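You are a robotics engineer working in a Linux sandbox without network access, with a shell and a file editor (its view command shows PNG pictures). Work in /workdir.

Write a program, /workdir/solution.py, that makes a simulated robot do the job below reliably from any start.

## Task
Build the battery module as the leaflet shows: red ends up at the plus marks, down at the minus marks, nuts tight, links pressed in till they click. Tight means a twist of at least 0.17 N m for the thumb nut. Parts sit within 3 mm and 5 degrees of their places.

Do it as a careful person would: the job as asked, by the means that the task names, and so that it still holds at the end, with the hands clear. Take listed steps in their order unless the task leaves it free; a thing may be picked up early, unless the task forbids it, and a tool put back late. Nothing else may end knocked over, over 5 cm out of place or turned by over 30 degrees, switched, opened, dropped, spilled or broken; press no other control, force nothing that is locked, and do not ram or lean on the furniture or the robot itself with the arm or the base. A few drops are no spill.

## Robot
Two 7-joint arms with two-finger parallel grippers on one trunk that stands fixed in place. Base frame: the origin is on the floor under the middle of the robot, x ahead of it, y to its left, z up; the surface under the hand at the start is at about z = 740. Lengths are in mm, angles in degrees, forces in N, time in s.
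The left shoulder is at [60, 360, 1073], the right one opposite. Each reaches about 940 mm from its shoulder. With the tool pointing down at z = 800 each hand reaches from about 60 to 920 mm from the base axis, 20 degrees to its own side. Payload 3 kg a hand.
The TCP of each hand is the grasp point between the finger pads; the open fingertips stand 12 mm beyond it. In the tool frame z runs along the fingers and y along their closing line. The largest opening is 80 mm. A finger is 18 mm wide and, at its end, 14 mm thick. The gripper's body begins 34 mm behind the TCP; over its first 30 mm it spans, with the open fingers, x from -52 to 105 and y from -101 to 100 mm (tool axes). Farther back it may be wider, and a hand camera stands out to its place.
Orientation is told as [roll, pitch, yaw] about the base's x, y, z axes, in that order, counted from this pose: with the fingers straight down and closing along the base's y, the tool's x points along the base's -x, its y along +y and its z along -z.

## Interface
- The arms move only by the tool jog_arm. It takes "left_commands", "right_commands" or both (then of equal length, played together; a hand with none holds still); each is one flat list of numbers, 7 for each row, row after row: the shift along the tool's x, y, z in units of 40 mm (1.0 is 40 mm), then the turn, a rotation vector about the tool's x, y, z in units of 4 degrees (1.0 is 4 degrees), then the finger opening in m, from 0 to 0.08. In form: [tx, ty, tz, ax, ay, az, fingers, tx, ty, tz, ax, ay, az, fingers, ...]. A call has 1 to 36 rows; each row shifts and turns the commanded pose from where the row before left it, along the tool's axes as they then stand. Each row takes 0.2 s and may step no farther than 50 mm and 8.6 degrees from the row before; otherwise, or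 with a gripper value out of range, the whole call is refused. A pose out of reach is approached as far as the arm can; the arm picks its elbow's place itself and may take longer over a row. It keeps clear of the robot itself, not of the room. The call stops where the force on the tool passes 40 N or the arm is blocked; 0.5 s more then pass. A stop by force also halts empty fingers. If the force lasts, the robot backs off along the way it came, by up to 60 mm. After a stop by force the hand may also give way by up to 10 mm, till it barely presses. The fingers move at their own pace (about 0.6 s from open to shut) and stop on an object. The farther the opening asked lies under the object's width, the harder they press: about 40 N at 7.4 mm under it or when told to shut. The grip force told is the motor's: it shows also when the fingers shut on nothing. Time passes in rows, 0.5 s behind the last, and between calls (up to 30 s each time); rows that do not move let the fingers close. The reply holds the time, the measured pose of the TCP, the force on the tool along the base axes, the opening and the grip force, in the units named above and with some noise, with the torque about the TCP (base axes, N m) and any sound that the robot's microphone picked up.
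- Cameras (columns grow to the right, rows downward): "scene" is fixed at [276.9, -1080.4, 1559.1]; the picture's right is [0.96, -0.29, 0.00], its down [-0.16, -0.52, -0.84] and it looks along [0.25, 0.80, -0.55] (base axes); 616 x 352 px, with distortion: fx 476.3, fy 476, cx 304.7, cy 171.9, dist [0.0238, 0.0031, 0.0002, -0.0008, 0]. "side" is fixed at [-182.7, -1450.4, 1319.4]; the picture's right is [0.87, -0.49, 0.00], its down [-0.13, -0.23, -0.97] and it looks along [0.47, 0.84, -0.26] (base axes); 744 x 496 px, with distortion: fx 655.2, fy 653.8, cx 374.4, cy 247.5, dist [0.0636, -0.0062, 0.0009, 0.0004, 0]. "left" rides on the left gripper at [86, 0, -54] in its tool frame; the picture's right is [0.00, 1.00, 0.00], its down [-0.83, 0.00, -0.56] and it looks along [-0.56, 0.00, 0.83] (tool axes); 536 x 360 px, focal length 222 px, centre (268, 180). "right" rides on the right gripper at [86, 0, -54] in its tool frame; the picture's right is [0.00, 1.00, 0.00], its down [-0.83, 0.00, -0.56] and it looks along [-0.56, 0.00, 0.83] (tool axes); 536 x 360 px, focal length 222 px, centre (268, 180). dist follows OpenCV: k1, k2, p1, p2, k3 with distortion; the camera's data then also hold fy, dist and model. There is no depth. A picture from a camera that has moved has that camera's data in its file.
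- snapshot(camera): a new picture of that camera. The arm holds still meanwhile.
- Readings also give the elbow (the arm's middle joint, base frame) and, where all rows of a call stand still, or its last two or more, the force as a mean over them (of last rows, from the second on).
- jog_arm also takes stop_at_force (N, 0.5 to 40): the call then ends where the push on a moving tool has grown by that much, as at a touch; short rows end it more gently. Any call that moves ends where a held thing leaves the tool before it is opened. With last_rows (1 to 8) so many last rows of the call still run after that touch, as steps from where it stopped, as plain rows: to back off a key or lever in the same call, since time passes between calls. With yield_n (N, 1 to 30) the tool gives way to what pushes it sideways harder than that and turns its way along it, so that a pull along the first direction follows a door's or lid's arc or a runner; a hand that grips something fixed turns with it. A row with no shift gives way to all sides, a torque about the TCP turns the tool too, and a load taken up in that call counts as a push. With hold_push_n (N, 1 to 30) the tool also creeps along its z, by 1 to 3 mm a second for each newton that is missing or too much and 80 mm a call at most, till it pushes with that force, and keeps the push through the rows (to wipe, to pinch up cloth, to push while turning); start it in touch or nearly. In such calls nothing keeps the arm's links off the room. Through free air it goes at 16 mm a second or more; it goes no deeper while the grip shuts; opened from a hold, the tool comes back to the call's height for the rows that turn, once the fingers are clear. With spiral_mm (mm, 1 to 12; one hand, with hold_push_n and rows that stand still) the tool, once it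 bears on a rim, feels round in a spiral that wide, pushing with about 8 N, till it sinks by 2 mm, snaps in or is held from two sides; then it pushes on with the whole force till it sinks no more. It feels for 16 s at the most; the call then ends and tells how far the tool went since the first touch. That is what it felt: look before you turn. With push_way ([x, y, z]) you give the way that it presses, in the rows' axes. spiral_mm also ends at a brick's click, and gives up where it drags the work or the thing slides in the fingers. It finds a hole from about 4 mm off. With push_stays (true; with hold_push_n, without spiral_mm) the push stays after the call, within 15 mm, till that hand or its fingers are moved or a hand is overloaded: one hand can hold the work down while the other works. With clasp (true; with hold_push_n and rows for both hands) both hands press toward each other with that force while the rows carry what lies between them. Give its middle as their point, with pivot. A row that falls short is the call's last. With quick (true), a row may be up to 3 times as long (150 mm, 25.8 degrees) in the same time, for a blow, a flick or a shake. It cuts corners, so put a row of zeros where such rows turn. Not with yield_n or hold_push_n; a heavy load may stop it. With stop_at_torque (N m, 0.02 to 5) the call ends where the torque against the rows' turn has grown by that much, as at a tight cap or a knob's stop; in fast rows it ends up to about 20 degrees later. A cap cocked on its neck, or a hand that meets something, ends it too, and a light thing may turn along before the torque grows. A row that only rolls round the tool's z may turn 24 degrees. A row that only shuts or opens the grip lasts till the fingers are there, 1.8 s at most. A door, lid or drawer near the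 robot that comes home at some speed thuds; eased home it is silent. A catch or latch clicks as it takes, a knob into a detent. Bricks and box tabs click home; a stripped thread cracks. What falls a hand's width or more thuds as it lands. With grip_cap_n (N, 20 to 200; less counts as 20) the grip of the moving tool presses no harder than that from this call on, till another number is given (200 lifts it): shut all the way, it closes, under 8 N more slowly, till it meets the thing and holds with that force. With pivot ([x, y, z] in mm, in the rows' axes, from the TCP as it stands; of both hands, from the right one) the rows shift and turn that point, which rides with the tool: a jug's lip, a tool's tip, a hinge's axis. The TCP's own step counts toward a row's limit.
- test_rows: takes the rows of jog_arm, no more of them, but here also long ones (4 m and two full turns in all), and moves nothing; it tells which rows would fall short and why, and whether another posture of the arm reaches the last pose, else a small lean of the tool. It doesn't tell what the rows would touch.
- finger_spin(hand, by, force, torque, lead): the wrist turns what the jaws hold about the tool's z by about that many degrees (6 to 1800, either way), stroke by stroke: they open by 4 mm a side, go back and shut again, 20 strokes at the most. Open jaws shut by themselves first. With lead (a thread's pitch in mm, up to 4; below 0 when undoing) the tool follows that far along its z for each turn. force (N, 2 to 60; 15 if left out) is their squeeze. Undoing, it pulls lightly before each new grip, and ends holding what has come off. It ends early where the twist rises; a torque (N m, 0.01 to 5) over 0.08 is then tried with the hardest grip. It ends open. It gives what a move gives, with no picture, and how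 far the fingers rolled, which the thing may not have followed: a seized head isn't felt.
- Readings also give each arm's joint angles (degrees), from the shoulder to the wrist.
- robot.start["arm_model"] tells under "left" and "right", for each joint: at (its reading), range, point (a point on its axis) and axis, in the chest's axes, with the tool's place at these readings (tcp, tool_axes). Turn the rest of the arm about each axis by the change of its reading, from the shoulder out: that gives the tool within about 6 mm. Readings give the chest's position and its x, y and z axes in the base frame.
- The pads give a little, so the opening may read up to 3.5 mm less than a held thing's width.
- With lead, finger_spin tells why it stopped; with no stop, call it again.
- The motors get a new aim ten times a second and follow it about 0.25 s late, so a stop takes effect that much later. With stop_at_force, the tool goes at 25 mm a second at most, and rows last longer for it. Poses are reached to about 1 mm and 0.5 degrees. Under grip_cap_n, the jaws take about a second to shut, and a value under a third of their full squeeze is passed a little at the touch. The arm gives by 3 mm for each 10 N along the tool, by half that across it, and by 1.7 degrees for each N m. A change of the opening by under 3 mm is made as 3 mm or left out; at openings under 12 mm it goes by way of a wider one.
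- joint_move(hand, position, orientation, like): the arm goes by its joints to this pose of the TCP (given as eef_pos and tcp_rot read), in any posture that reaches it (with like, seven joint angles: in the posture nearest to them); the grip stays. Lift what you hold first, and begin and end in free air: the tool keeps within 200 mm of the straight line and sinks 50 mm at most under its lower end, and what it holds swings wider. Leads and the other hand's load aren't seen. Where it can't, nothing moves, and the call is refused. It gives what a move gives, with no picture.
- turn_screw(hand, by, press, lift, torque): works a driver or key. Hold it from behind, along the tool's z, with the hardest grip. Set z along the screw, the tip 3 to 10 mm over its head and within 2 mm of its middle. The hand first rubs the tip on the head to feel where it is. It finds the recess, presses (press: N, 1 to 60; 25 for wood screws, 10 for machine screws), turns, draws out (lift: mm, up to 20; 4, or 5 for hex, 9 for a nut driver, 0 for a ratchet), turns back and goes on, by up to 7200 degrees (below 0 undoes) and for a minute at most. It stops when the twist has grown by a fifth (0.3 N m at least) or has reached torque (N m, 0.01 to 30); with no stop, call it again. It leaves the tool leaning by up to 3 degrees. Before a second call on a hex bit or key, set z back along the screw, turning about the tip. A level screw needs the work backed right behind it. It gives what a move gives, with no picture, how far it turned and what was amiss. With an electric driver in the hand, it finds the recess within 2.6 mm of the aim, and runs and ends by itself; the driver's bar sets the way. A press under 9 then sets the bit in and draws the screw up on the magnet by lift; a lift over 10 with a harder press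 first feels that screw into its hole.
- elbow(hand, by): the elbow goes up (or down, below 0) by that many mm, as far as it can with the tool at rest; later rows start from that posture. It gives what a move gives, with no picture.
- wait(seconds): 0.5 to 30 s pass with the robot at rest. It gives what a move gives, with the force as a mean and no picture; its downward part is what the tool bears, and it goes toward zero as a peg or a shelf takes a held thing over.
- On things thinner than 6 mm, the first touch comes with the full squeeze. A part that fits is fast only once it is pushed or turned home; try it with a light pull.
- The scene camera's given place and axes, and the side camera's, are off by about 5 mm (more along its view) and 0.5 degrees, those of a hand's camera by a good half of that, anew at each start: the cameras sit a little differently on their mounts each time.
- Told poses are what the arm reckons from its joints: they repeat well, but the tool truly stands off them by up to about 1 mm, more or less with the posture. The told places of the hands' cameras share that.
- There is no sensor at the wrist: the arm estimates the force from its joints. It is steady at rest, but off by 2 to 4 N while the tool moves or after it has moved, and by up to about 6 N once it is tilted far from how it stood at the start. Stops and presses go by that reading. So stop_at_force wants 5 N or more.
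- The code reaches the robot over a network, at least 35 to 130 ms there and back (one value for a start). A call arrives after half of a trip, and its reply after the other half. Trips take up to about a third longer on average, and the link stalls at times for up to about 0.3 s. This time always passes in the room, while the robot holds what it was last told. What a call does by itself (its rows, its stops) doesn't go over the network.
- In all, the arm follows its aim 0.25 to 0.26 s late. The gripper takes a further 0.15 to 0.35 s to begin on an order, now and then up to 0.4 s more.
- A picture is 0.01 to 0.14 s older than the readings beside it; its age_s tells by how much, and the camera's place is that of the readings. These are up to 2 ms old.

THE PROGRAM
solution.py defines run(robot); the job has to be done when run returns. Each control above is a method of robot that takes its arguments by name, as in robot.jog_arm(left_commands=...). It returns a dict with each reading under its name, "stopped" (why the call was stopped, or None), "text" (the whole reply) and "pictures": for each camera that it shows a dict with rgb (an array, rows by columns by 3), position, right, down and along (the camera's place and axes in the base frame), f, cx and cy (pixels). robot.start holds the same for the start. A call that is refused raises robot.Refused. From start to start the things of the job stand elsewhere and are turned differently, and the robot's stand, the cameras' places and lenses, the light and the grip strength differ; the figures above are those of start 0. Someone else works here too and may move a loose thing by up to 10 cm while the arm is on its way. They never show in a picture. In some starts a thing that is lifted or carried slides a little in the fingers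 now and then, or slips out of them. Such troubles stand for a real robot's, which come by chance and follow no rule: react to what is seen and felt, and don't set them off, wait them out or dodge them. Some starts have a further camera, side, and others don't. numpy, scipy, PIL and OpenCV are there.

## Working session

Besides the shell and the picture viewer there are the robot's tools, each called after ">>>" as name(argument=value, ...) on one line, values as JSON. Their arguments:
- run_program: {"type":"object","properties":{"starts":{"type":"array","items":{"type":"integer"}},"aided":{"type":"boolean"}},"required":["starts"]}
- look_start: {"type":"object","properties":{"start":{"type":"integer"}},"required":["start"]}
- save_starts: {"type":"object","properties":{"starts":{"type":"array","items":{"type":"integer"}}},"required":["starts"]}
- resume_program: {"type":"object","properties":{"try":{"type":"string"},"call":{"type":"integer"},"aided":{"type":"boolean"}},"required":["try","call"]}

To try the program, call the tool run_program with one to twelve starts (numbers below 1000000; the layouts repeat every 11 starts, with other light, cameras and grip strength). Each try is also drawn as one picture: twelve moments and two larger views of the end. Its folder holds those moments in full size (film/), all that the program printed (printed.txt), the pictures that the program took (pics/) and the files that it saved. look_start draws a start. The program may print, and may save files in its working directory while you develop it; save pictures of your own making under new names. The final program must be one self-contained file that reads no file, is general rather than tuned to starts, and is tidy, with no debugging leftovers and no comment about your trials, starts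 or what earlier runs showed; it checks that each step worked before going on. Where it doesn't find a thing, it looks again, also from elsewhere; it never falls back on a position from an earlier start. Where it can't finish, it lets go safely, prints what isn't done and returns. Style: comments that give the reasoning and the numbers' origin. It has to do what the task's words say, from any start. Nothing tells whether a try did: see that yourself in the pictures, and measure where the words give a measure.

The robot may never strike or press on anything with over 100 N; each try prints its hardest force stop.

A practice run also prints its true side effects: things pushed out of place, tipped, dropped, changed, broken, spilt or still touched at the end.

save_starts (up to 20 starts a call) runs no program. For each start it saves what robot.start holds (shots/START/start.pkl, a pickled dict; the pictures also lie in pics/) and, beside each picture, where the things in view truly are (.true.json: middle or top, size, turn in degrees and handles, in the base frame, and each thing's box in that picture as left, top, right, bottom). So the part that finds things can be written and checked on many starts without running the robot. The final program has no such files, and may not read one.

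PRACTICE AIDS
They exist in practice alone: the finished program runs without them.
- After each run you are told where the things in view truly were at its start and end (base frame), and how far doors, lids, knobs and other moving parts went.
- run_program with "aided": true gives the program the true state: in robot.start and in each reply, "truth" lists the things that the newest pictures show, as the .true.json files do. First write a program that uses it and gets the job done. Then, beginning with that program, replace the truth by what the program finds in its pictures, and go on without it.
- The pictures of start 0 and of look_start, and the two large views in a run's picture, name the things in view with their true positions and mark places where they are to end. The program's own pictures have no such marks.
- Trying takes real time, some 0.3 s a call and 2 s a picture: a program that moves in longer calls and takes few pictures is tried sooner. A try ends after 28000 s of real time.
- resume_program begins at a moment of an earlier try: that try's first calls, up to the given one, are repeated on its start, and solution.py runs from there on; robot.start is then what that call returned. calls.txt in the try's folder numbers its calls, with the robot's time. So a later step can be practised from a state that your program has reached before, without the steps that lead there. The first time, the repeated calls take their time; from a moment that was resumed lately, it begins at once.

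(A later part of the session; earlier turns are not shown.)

View /workdir/w/o.png

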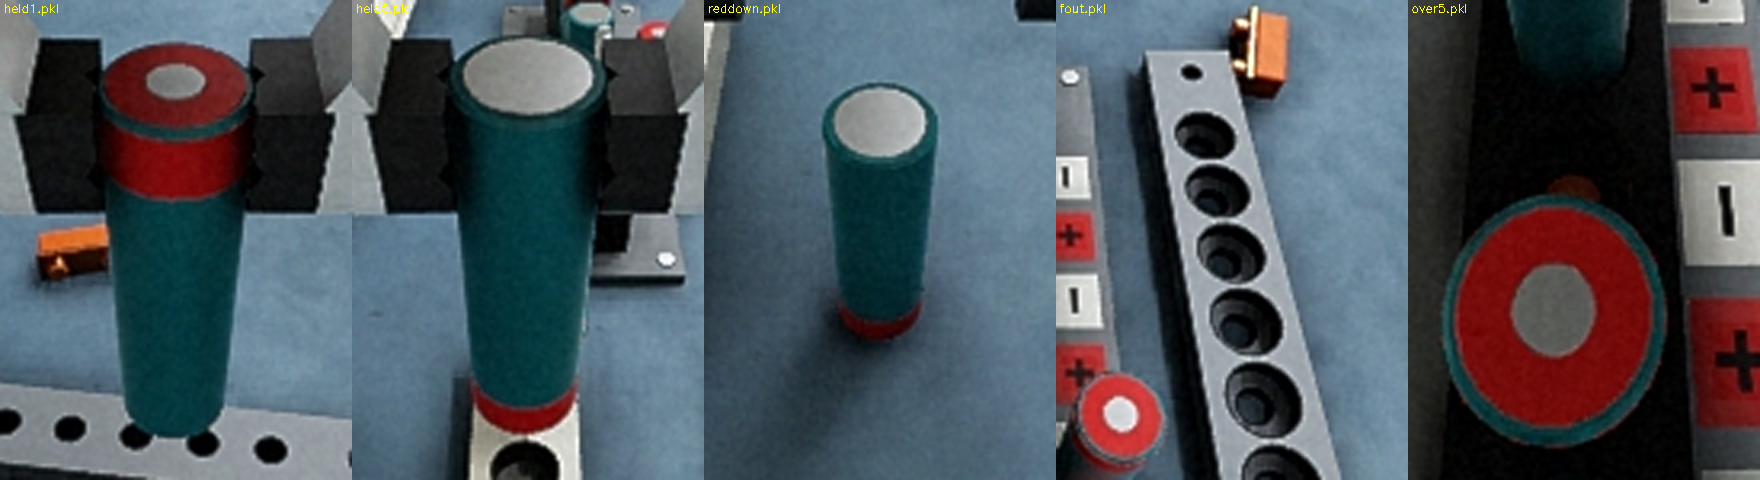

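```bash
cd /workdir && ls -la . w runs shots | head -120 && cat w/lib1.py && cat w/fit0.py
```

```text
.:
total 40
drwxr-xr-x  7 agent agent 4096 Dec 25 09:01 .
drwxr-xr-x 22 root  root  4096 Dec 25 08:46 ..
drwxr-xr-x  2 agent agent 4096 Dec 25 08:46 pics
drwxr-xr-x  8 agent agent 4096 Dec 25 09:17 runs
drwxr-xr-x 22 agent agent 4096 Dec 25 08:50 shots
-rw-r--r--  1 agent agent 4794 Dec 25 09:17 solution.py
drwxr-xr-x  3 agent agent 4096 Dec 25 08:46 start0
drwxr-xr-x  2 agent agent 4096 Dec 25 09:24 w

runs:
total 32
drwxr-xr-x 8 agent agent 4096 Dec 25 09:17 .
drwxr-xr-x 7 agent agent 4096 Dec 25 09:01 ..
drwxr-xr-x 4 agent agent 4096 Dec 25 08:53 002_start1
drwxr-xr-x 4 agent agent 4096 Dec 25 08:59 003_start1
drwxr-xr-x 4 agent agent 4096 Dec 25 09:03 004_start1
drwxr-xr-x 4 agent agent 4096 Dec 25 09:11 005_start1
drwxr-xr-x 4 agent agent 4096 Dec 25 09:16 006_start12
drwxr-xr-x 4 agent agent 4096 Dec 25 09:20 007_start12

shots:
total 88
drwxr-xr-x 22 agent agent 4096 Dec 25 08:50 .
drwxr-xr-x  7 agent agent 4096 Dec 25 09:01 ..
drwxr-xr-x  3 agent agent 4096 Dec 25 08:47 0
drwxr-xr-x  3 agent agent 4096 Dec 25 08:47 1
drwxr-xr-x  3 agent agent 4096 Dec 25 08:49 10
drwxr-xr-x  3 agent agent 4096 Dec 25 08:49 11
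drwxr-xr-x  3 agent agent 4096 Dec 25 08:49 12
drwxr-xr-x  3 agent agent 4096 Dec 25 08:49 13
drwxr-xr-x  3 agent agent 4096 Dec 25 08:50 14
drwxr-xr-x  3 agent agent 4096 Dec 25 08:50 15
drwxr-xr-x  3 agent agent 4096 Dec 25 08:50 16
drwxr-xr-x  3 agent agent 4096 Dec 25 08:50 17
drwxr-xr-x  3 agent agent 4096 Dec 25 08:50 18
drwxr-xr-x  3 agent agent 4096 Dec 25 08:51 19
drwxr-xr-x  3 agent agent 4096 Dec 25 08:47 2
drwxr-xr-x  3 agent agent 4096 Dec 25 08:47 3
drwxr-xr-x  3 agent agent 4096 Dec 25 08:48 4
drwxr-xr-x  3 agent agent 4096 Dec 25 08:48 5
drwxr-xr-x  3 agent agent 4096 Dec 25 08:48 6
drwxr-xr-x  3 agent agent 4096 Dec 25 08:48 7
drwxr-xr-x  3 agent agent 4096 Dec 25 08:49 8
drwxr-xr-x  3 agent agent 4096 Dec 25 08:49 9

w:
total 12492
drwxr-xr-x 2 agent agent    4096 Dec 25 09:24 .
drwxr-xr-x 7 agent agent    4096 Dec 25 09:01 ..
-rw-r--r-- 1 agent agent     661 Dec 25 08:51 a.py
-rw-r--r-- 1 agent agent    2226 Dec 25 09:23 col.py
-rw-r--r-- 1 agent agent    1435 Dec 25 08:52 e1.py
-rw-r--r-- 1 agent agent    1900 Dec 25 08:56 e2.py
-rw-r--r-- 1 agent agent     890 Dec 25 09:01 e3.py
-rw-r--r-- 1 agent agent    1742 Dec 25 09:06 e4.py
-rw-r--r-- 1 agent agent    1089 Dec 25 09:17 e5.py
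-rw-r--r-- 1 agent agent    4238 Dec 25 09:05 fit0.py
-rw-r--r-- 1 agent agent    1719 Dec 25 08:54 geo.py
-rw-r--r-- 1 agent agent    2137 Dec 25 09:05 lib0.py
-rw-r--r-- 1 agent agent    3705 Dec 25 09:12 lib1.py
-rw-r--r-- 1 agent agent     442 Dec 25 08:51 m.py
-rw-r--r-- 1 agent agent 3607130 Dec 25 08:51 m0.png
-rw-r--r-- 1 agent agent 3614923 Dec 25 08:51 m1.png
-rw-r--r-- 1 agent agent 3566358 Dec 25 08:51 m2.png
-rw-r--r-- 1 agent agent 1024380 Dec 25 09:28 o.png
-rw-r--r-- 1 agent agent  886582 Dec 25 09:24 o2.png
-rw-r--r-- 1 agent agent    1275 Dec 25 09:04 t.py
-rw-r--r-- 1 agent agent    1352 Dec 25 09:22 t2.py
-rw-r--r-- 1 agent agent    2871 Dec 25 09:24 t3.py
-rw-r--r-- 1 agent agent     554 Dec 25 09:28 t4.py
-rw-r--r-- 1 agent agent     909 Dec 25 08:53 v.py
import numpy as np, cv2, pickle
from scipy.spatial.transform import Rotation as Rot
R0=np.diag([-1.,1.,-1.])
LOG=open('log.txt','w')
def log(*a): print(*a,file=LOG,flush=True)
def rpy(r=0,p=0,y=0): return Rot.from_euler('xyz',[r,p,y],degrees=True).as_matrix()@R0
def torpy(R): return Rot.from_matrix(R@R0.T).as_euler('xyz',degrees=True)
def extra(r): return extra0(r).replace('the force on the tool changed by as much as was asked','TOUCH').replace('; the commanded pose is now the measured one','').replace("; the commanded pose now lies on the row's line, as far along as the tool got",'')
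def extra0(r): return ' | '.join(l for l in r['text'].split('\n') if not l.startswith(('left_','right_','chest','clock','left joints','right joints')))
class Arm:
    def __init__(s,robot,h,shared):
        s.robot=robot;s.h=h;s.sh=shared;s.grip=s.r[h+'_gripper_width'];s.sync();s.tp,s.tR=s.p,s.R
    def sync(s): s.cp,s.cR=s.p,s.R
    @property
    def r(s): return s.sh['r']
    @property
    def p(s): return np.array(s.r[s.h+'_eef_pos'],float)
    @property
    def R(s): return rpy(*s.r[s.h+'_tcp_rot'])
    def rows(s,way,step=40,turn=8):
        p,R=s.cp,s.cR;out=[]
        for q,Q,g in way:
            q=np.array(q,float)
            rv=Rot.from_matrix(R.T@Q).as_rotvec()
            n=int(max(1,np.ceil(np.linalg.norm(q-p)/step),np.ceil(np.degrees(np.linalg.norm(rv))/turn)))
            d=(q-p)/n
            for i in range(n):
                out.append([*(R.T@d/40),*(np.degrees(rv)/n/4),g/1000])
                R=R@Rot.from_rotvec(rv/n).as_matrix()
            p=q
        s.cp,s.cR=p,R
        return out
    def say(s,tag=''):
        r=s.r; log(s.h[0],tag,'->',s.p,r[s.h+'_tcp_rot'],'F',r[s.h+'_ft_force'],'M',r[s.h+'_moment'],'w',r[s.h+'_gripper_width'],r[s.h+'_finger_force'],'t',r['clock'],extra(r))
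    def jog(s,rows,**k):
        for i in range(0,len(rows),36):
            r=s.robot.jog_arm(**{s.h+'_commands':[float(x) for row in rows[i:i+36] for x in row]},**k)
            s.sh['r']=r
            if r['stopped']: break
        if r['stopped'] or np.linalg.norm(s.p-s.cp)>2.5 or 'hold_push_n' in k: s.sync()
        else:
            s.cp=s.cp+.5*(s.p-s.cp); s.cR=s.cR@Rot.from_rotvec(.5*Rot.from_matrix(s.cR.T@s.R).as_rotvec()).as_matrix()
        return r
    def go(s,p=None,R=None,g=None,step=45,turn=8,still=0,q=False,**k):
        if g is not None: s.grip=g
        p=s.tp if p is None else p; R=s.tR if R is None else R; s.tp,s.tR=np.array(p,float),R
        r=s.jog(s.rows([(p,R,s.grip)],step,turn)+[[0]*6+[s.grip/1000]]*still,**k)
        if not q or r['stopped'] or extra(r): s.say(str(np.round(p,1))+str(k or ''))
        return r
    def stay(s,g=None,n=3,**k):
        if g is not None: s.grip=g
        r=s.jog([[0]*6+[s.grip/1000]]*n,**k); s.say('stay'+str(k or '')); return r
    def z(s,z,**k): return s.go([*s.tp[:2],z],**k)
    def call(s,name,**k):
        r=getattr(s.robot,name)(**k); s.sh['r']=r; s.sync(); s.say(name+str(k)); return r
    def snap(s,name=None,cam=None,near=None):
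        r=s.robot.snapshot(camera=cam or s.h)
        pic=r['pictures'][cam or s.h]
        if name: pickle.dump((pic,{**{k:v for k,v in s.r.items() if k!='pictures'},'truth':r.get('truth')}),open(name+'.pkl','wb'))
        s.truth=r.get('truth')
        if near:
            th=s.truth['things'] if isinstance(s.truth,dict) else s.truth
            th=[t for t in th if near in t['name']]
            if th:
                t=min(th,key=lambda t:np.linalg.norm(s.p-t['centre'])); log('   truth',t['name'],t['centre'],t['yaw'],t['tilt'],t['foot_top_z']); return t
        return pic
def arms(robot):
    sh={'r':robot.start}
    return Arm(robot,'left',sh),Arm(robot,'right',sh)
import numpy as np, cv2, pickle
from scipy.spatial.transform import Rotation as Rot
from scipy.ndimage import map_coordinates
R0=np.diag([-1.,1.,-1.])
def rpy(r=0,p=0,y=0): return Rot.from_euler('xyz',[r,p,y],degrees=True).as_matrix()@R0
def rotv(v): return Rot.from_rotvec(np.radians(v)).as_matrix()
class View:
    def __init__(s,pic,r,hand):
        s.rgb=pic['rgb'].astype(np.float32); s.f=pic['f']; s.c=np.array([pic['cx'],pic['cy']])-0.5
        s.C=np.array(pic['position'],float); s.A=np.array([pic['right'],pic['down'],pic['along']],float)
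        s.R=s.A.T@np.array([[0,1,0],[-.8266,0,-.5628],[-.5628,0,.8266]]); s.p=s.C-s.R@[86,0,-53.5]
    def project(s,X,m=np.zeros(6)):
        d=(X-s.C-s.R@m[:3])@s.A.T@rotv(m[3:])
        return s.c+s.f*d[:,:2]/d[:,2:]
def ring(c,r,n=32):
    a=np.arange(n)*2*np.pi/n
    return np.array(c,float)+r*np.c_[np.cos(a),np.sin(a),0*a]
def cyl(x,y,z0,z1,r): return np.vstack([ring([x,y,z0],r),ring([x,y,z1],r)])
def box(x,y,z): return np.array([[a,b,c] for a in x for b in y for c in z],float)
def samples(polys,step=2.):
    out=[];o=0
    hulls=[cv2.convexHull(p.astype(np.float32),returnPoints=False).ravel() for p in polys]
    for k,(p,h) in enumerate(zip(polys,hulls)):
        a,b=h,np.roll(h,-1); e=p[b]-p[a]; L=np.linalg.norm(e,axis=1); cum=np.r_[0,np.cumsum(L)]
        s=np.arange(step/2,cum[-1],step); i=np.searchsorted(cum,s,side='right')-1; t=(s-cum[i])/L[i]
        q=p[a[i]]+t[:,None]*e[i]; n=np.c_[e[i,1],-e[i,0]]/L[i,None]
        n*=np.sign(np.sum(n*(q-p[h].mean(0)),1))[:,None]
        keep=(L[i]<6)|((t*L[i]>1.5)&((1-t)*L[i]>1.5))
        for j,(p2,h2) in enumerate(zip(polys,hulls)):
            if j!=k:
                c=p2[h2].astype(np.float32)
                keep&=np.array([cv2.pointPolygonTest(c,(float(u),float(v)),True)<-1 for u,v in q+n])
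        out.append((a[i][keep]+o,b[i][keep]+o,t[keep],n[keep])); o+=len(p)
    return [np.concatenate(z) for z in zip(*out)]
def search(F,q,n,reach):
    t=np.arange(-reach-1,reach+1.01,.25)
    P=q[:,None]+t[None,:,None]*n[:,None]
    v=map_coordinates(F,[P[...,1],P[...,0]],order=3,mode='constant',cval=np.nan,prefilter=False)
    g=v[:,:-4]-v[:,4:]; tt=t[2:-2]
    ok=~np.isnan(g).any(1); g=np.nan_to_num(g)
    k=np.argmax(g*np.exp(-.5*(tt/reach)**2),1); k=np.clip(k,2,len(tt)-3); r=np.arange(len(k))
    for _ in range(2): k=np.clip(k+(g[r,k+1]>g[r,k])-(g[r,k-1]>g[r,k]),2,len(tt)-3)
    a,b,c=g[r,k-1],g[r,k],g[r,k+1]
    d=tt[k]+.25*np.clip(.5*(a-c)/np.minimum(a-2*b+c,-1e-9),-1,1)
    return d,np.where(ok&(b>=a)&(b>=c),b,0)
def fit(groups,x0,sig,reach=(6,4,3,2,2),dbg=None,px=0.5):
    """groups: list of (feature image, fn(x)->list of 2D polys, min gradient, keep fn or None)"""
    x0=np.array(x0,float);x=x0.copy();sig=np.array(sig,float)
    for rc in reach:
        J=[];D=[];info=[]
        for F,fn,mg,kf in groups:
            polys=fn(x); a,b,t,n=samples(polys); V=np.vstack(polys); t=t[:,None]
            q=V[a]*(1-t)+V[b]*t
            d,g=search(F,q,n,rc); ok=g>mg
            if kf: ok&=kf(q,n)
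            j=[]
            for k in range(len(x)):
                e=x.copy();e[k]+=.01; dV=(np.vstack(fn(e))-V)/.01
                j.append(np.sum((dV[a]*(1-t)+dV[b]*t)*n,1))
            J.append(np.array(j).T[ok]);D.append(d[ok]);info.append((q[ok],n[ok],d[ok],q))
        J=np.vstack(J);D=np.concatenate(D);dx=np.zeros(len(x))
        for it in range(8):
            r=D-J@dx; sc=max(.3,1.5*np.median(abs(r)))
            w=1/(1+(r/sc)**2)/px**2
            H=J.T@(J*w[:,None])+np.diag(sig**-2)
            dx=np.linalg.solve(H,J.T@(w*D)+(x0-x)/sig**2)
        x+=dx
    return x,np.sqrt(np.diag(np.linalg.inv(H))),np.median(abs(D-J@dx)),info
def draw(rgb,infos,sc=3,crop=None):
    im=cv2.resize(rgb[:,:,::-1].astype(np.uint8),None,fx=sc,fy=sc,interpolation=cv2.INTER_CUBIC)
    for q,n,d,al in infos:
        for p in al: cv2.circle(im,tuple(np.round((p+.5)*sc-.5).astype(int)),0,(255,0,255),-1)
        for p in q+n*d[:,None]: cv2.circle(im,tuple(np.round((p+.5)*sc-.5).astype(int)),0,(0,255,0),-1)
    im=cv2.rotate(im,cv2.ROTATE_180)
    if crop: im=im[crop[1]*sc:crop[3]*sc,crop[0]*sc:crop[2]*sc]
    return im
def lv(f,hand='right'):
    p,r=pickle.load(open(f,'rb')); return View(p,r,hand)
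```

```bash
cd /workdir && cat w/t2.py w/geo.py w/v.py w/a.py; cat solution.py | tail -80
```

```text
import sys; sys.path.insert(0,'w')
from fit0 import *
np.set_printoptions(precision=2,suppress=True,linewidth=150)
m=np.array([1.5,-1.53,-1.9,-.51,.33,-.41])
ws=[80,60,40,19.9]
V=[lv(f'runs/003_start1/f{g}.pkl') for g in (80,60,40,20)]
def mk(v,w,par,mount):
  G=[]
  for sd in (1,-1):
    def f1(x,sd=sd): p=par(x); return [v.project(box([p[1]],[sd*(w/2+1),sd*(w/2+p[2])],[-4,p[4]])@v.R.T+v.p,mount(x))]
    def f2(x,sd=sd): p=par(x); return [v.project(box([p[0],8],[sd*(w/2+1),sd*(w/2+p[5])],[p[3]])@v.R.T+v.p,mount(x))]
    G.append((-v.rgb.mean(2),f1,8,lambda q,n,sd=sd:(n[:,0]*sd>.3)|(n[:,1]<-.95)))
    G.append((-v.rgb.mean(2),f2,8,lambda q,n,sd=sd:(n[:,0]*sd>.3)|(n[:,1]>.95)))
  return G
G=[]
for v,w in zip(V,ws): G+=mk(v,w,lambda x:x,lambda x:m+np.r_[0,x[6],0,0,0,0])
x,s,md,info=fit(G,[-9,9,9,-5,11,8,0],[2,2,2,3,2,2,1],reach=(4,3,2,2))
print(x,s,md,[round(float(np.median(abs(i[2]))),2) for i in info])
P=x
out=[]
for s in range(20):
    st=pickle.load(open(f'shots/{s}/start.pkl','rb'))
    for h in ('left','right'):
        v=View(st['pictures'][h],st,h)
        x,sg,md,info=fit(mk(v,80,lambda x:P,lambda x:x),np.zeros(6),[2,2,2,.3,.3,.3],reach=(14,10,6,4,3,2,2),px=.3)
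        out.append(np.r_[x,md])
out=np.array(out);print(out[:12],sg);print(np.median(out,0),out.mean(0),out.std(0),out[:,6].max(), np.linalg.norm(out[:,:3],axis=1))
import numpy as np, cv2, pickle, json
def load(f):
    if f.endswith('.pkl'): return pickle.load(open(f,'rb'))[0]
    p=json.load(open(f[:-4]+'.json')); p={k:(np.array(v) if isinstance(v,list) else v) for k,v in p.items()}
    p['rgb']=cv2.imread(f)[:,:,::-1].copy(); return p
def proj(p,X):
    d=np.asarray(X,float)-p['position']
    z=d@p['along']
    return np.stack([p['cx']+p['f']*(d@p['right'])/z,p['cy']+p['f']*(d@p['down'])/z],-1)
def ray(p,u,v): 
    d=p['along']+p['right']*(u-p['cx'])/p['f']+p['down']*(v-p['cy'])/p['f']; return d/np.linalg.norm(d)
def plane(p,o,a,b,ra,rb,res=0.25,gamma=1,grid=10):
    # image columns along a, rows along b
    A=np.arange(ra[0],ra[1],res*np.sign(ra[1]-ra[0]));B=np.arange(rb[0],rb[1],res*np.sign(rb[1]-rb[0]))
    X=np.array(o,float)+A[None,:,None]*np.array(a,float)+B[:,None,None]*np.array(b,float)
    uv=(proj(p,X)-0.5).astype(np.float32)
    im=cv2.remap(p['rgb'],uv[...,0],uv[...,1],cv2.INTER_CUBIC)
    im=(255*(im/255.)**gamma).astype(np.uint8)[:,:,::-1].copy()
    if grid:
      ov=im.copy()
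      for i,x in enumerate(A):
        if abs(x/grid-round(x/grid))<1e-6:
            cv2.line(ov,(i,0),(i,len(B)),(0,255,0),1); cv2.putText(im,str(int(round(x))),(i+1,10),0,0.33,(0,255,255),1);cv2.putText(ov,str(int(round(x))),(i+1,10),0,0.33,(0,255,255),1)
      for i,x in enumerate(B):
        if abs(x/grid-round(x/grid))<1e-6:
            cv2.line(ov,(0,i),(len(A),i),(0,255,0),1); cv2.putText(im,str(int(round(x))),(0,i-1),0,0.33,(0,255,255),1);cv2.putText(ov,str(int(round(x))),(0,i-1),0,0.33,(0,255,255),1)
      im=cv2.addWeighted(im,0.75,ov,0.25,0)
    return im
def top(p,z,xr,yr,**k): return plane(p,[0,0,z],[0,1,0],[1,0,0],(yr[1],yr[0]),(xr[1],xr[0]),**k)
import sys,pickle,cv2,numpy as np,glob
# v.py out cols scale files...
out,cols,sc=sys.argv[1],int(sys.argv[2]),float(sys.argv[3])
ims=[]
for f in sys.argv[4:]:
    crop=None
    if '@' in f: f,c=f.split('@'); crop=list(map(int,c.split(',')))
    if f.endswith('.pkl'):
        im=pickle.load(open(f,'rb'))[0]['rgb'][:,:,::-1]; im=cv2.rotate(im,cv2.ROTATE_180)
    else:
        im=cv2.imread(f)
        if im.shape[:2]==(360,536): im=cv2.rotate(im,cv2.ROTATE_180)
    if crop: im=im[crop[1]:crop[3],crop[0]:crop[2]]
    im=cv2.resize(im,None,fx=sc,fy=sc,interpolation=cv2.INTER_CUBIC)
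    cv2.putText(im,f.split('/')[-1],(3,12),0,0.4,(0,255,255),1)
    ims.append(im)
H=max(i.shape[0] for i in ims);W=max(i.shape[1] for i in ims)
rows=(len(ims)+cols-1)//cols
o=np.zeros((rows*H,cols*W,3),np.uint8)
for k,i in enumerate(ims): o[k//cols*H:k//cols*H+i.shape[0],k%cols*W:k%cols*W+i.shape[1]]=i
cv2.imwrite(out,o)
import json,glob,pickle,cv2,numpy as np
for s in range(20):
    th={}
    for f in glob.glob(f'shots/{s}/pics/*.true.json'):
        for t in json.load(open(f))['things']:
            th[(t['name'],tuple(t['centre']))]=t
    st=pickle.load(open(f'shots/{s}/start.pkl','rb'))
    print('== start',s,st['left_eef_pos'],st['right_eef_pos'],st['chest position'],list(st['pictures']), st['pictures']['left']['f'],st['pictures']['right']['f'])
    if s<13:
      for k in sorted(th): print('  ',k[0],k[1],th[k]['size'],th[k]['yaw'],th[k]['tilt'],th[k]['foot_top_z'], {a:b for a,b in th[k].items() if a not in('name','centre','size','yaw','tilt','foot_top_z','box')})
def extra(r): return extra0(r).replace('the force on the tool changed by as much as was asked','TOUCH').replace('; the commanded pose is now the measured one','').replace("; the commanded pose now lies on the row's line, as far along as the tool got",'')
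def extra0(r): return ' | '.join(l for l in r['text'].split('\n') if not l.startswith(('left_','right_','chest','clock','left joints','right joints')))
class Arm:
    def __init__(s,robot,h,shared):
        s.robot=robot;s.h=h;s.sh=shared;s.grip=s.r[h+'_gripper_width'];s.sync();s.tp,s.tR=s.p,s.R
    def sync(s): s.cp,s.cR=s.p,s.R
    @property
    def r(s): return s.sh['r']
    @property
    def p(s): return np.array(s.r[s.h+'_eef_pos'],float)
    @property
    def R(s): return rpy(*s.r[s.h+'_tcp_rot'])
    def rows(s,way,step=40,turn=8):
        p,R=s.cp,s.cR;out=[]
        for q,Q,g in way:
            q=np.array(q,float)
            rv=Rot.from_matrix(R.T@Q).as_rotvec()
            n=int(max(1,np.ceil(np.linalg.norm(q-p)/step),np.ceil(np.degrees(np.linalg.norm(rv))/turn)))
            d=(q-p)/n
            for i in range(n):
                out.append([*(R.T@d/40),*(np.degrees(rv)/n/4),g/1000])
                R=R@Rot.from_rotvec(rv/n).as_matrix()
            p=q
        s.cp,s.cR=p,R
        return out
    def say(s,tag=''):
        r=s.r; log(s.h[0],tag,'->',s.p,r[s.h+'_tcp_rot'],'F',r[s.h+'_ft_force'],'M',r[s.h+'_moment'],'w',r[s.h+'_gripper_width'],r[s.h+'_finger_force'],'t',r['clock'],extra(r))
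    def jog(s,rows,**k):
        for i in range(0,len(rows),36):
            r=s.robot.jog_arm(**{s.h+'_commands':[float(x) for row in rows[i:i+36] for x in row]},**k)
            s.sh['r']=r
            if r['stopped']: break
        if r['stopped'] or np.linalg.norm(s.p-s.cp)>2.5 or 'hold_push_n' in k: s.sync()
        else:
            s.cp=s.cp+.5*(s.p-s.cp); s.cR=s.cR@Rot.from_rotvec(.5*Rot.from_matrix(s.cR.T@s.R).as_rotvec()).as_matrix()
        return r
    def go(s,p=None,R=None,g=None,step=45,turn=8,still=0,q=False,**k):
        if g is not None: s.grip=g
        p=s.tp if p is None else p; R=s.tR if R is None else R; s.tp,s.tR=np.array(p,float),R
        r=s.jog(s.rows([(p,R,s.grip)],step,turn)+[[0]*6+[s.grip/1000]]*still,**k)
        if not q or r['stopped'] or extra(r): s.say(str(np.round(p,1))+str(k or ''))
        return r
    def stay(s,g=None,n=3,**k):
        if g is not None: s.grip=g
        r=s.jog([[0]*6+[s.grip/1000]]*n,**k); s.say('stay'+str(k or '')); return r
    def z(s,z,**k): return s.go([*s.tp[:2],z],**k)
    def call(s,name,**k):
        r=getattr(s.robot,name)(**k); s.sh['r']=r; s.sync(); s.say(name+str(k)); return r
    def snap(s,name=None,cam=None,near=None):
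        r=s.robot.snapshot(camera=cam or s.h)
        pic=r['pictures'][cam or s.h]
        if name: pickle.dump((pic,{**{k:v for k,v in s.r.items() if k!='pictures'},'truth':r.get('truth')}),open(name+'.pkl','wb'))
        s.truth=r.get('truth')
        if near:
            th=s.truth['things'] if isinstance(s.truth,dict) else s.truth
            th=[t for t in th if near in t['name']]
            if th:
                t=min(th,key=lambda t:np.linalg.norm(s.p-t['centre'])); log('   truth',t['name'],t['centre'],t['yaw'],t['tilt'],t['foot_top_z']); return t
        return pic
def arms(robot):
    sh={'r':robot.start}
    return Arm(robot,'left',sh),Arm(robot,'right',sh)
def run(robot):
    L,R=arms(robot)
    Q=rpy(0,0,-90)
    L.snap(cam='scene',near='frame')
    L.go([472,162,900],rpy(0,0,-7),g=60,q=1); L.snap(cam='scene',near='frame'); L.z(800,q=1); t=L.snap(cam='scene',near='frame'); L.snap('fpre',near='frame')
    if 'centre' not in t: t=L.snap(cam='side',near='frame')
    x,y,_=t['centre']
    L.go([x,y,770],rpy(0,0,t['yaw']),q=1); L.z(756,q=1); L.stay(0); L.z(880,q=1)
    L.go([670,50,880],Q,q=1); L.z(868); L.snap('fover',near='frame')
    L.z(815,stop_at_force=8,step=3); L.snap('fin',near='frame')
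    if L.p[2]>845:
        L.stay(n=1,hold_push_n=10,spiral_mm=4); L.z(815,stop_at_force=8,step=3); L.snap('fin2',near='frame')
    L.stay(60); L.z(930,q=1); L.snap('fout',near='frame')
    L.go([500,400,1000],rpy(),q=1); L.snap('fouts','scene',near='frame')
    log('--- nut')
    R.go([555,-235,900],rpy(),g=45,q=1); R.z(780,q=1); R.snap('npre'); R.z(754,q=1); R.stay(0); R.z(880,q=1); R.snap('nheld',near='nut')
    R.go([670,-45,880],q=1); R.z(868); R.snap('nover',near='nut')
    R.z(845,stop_at_force=6,step=2); R.snap('non',near='nut')
```

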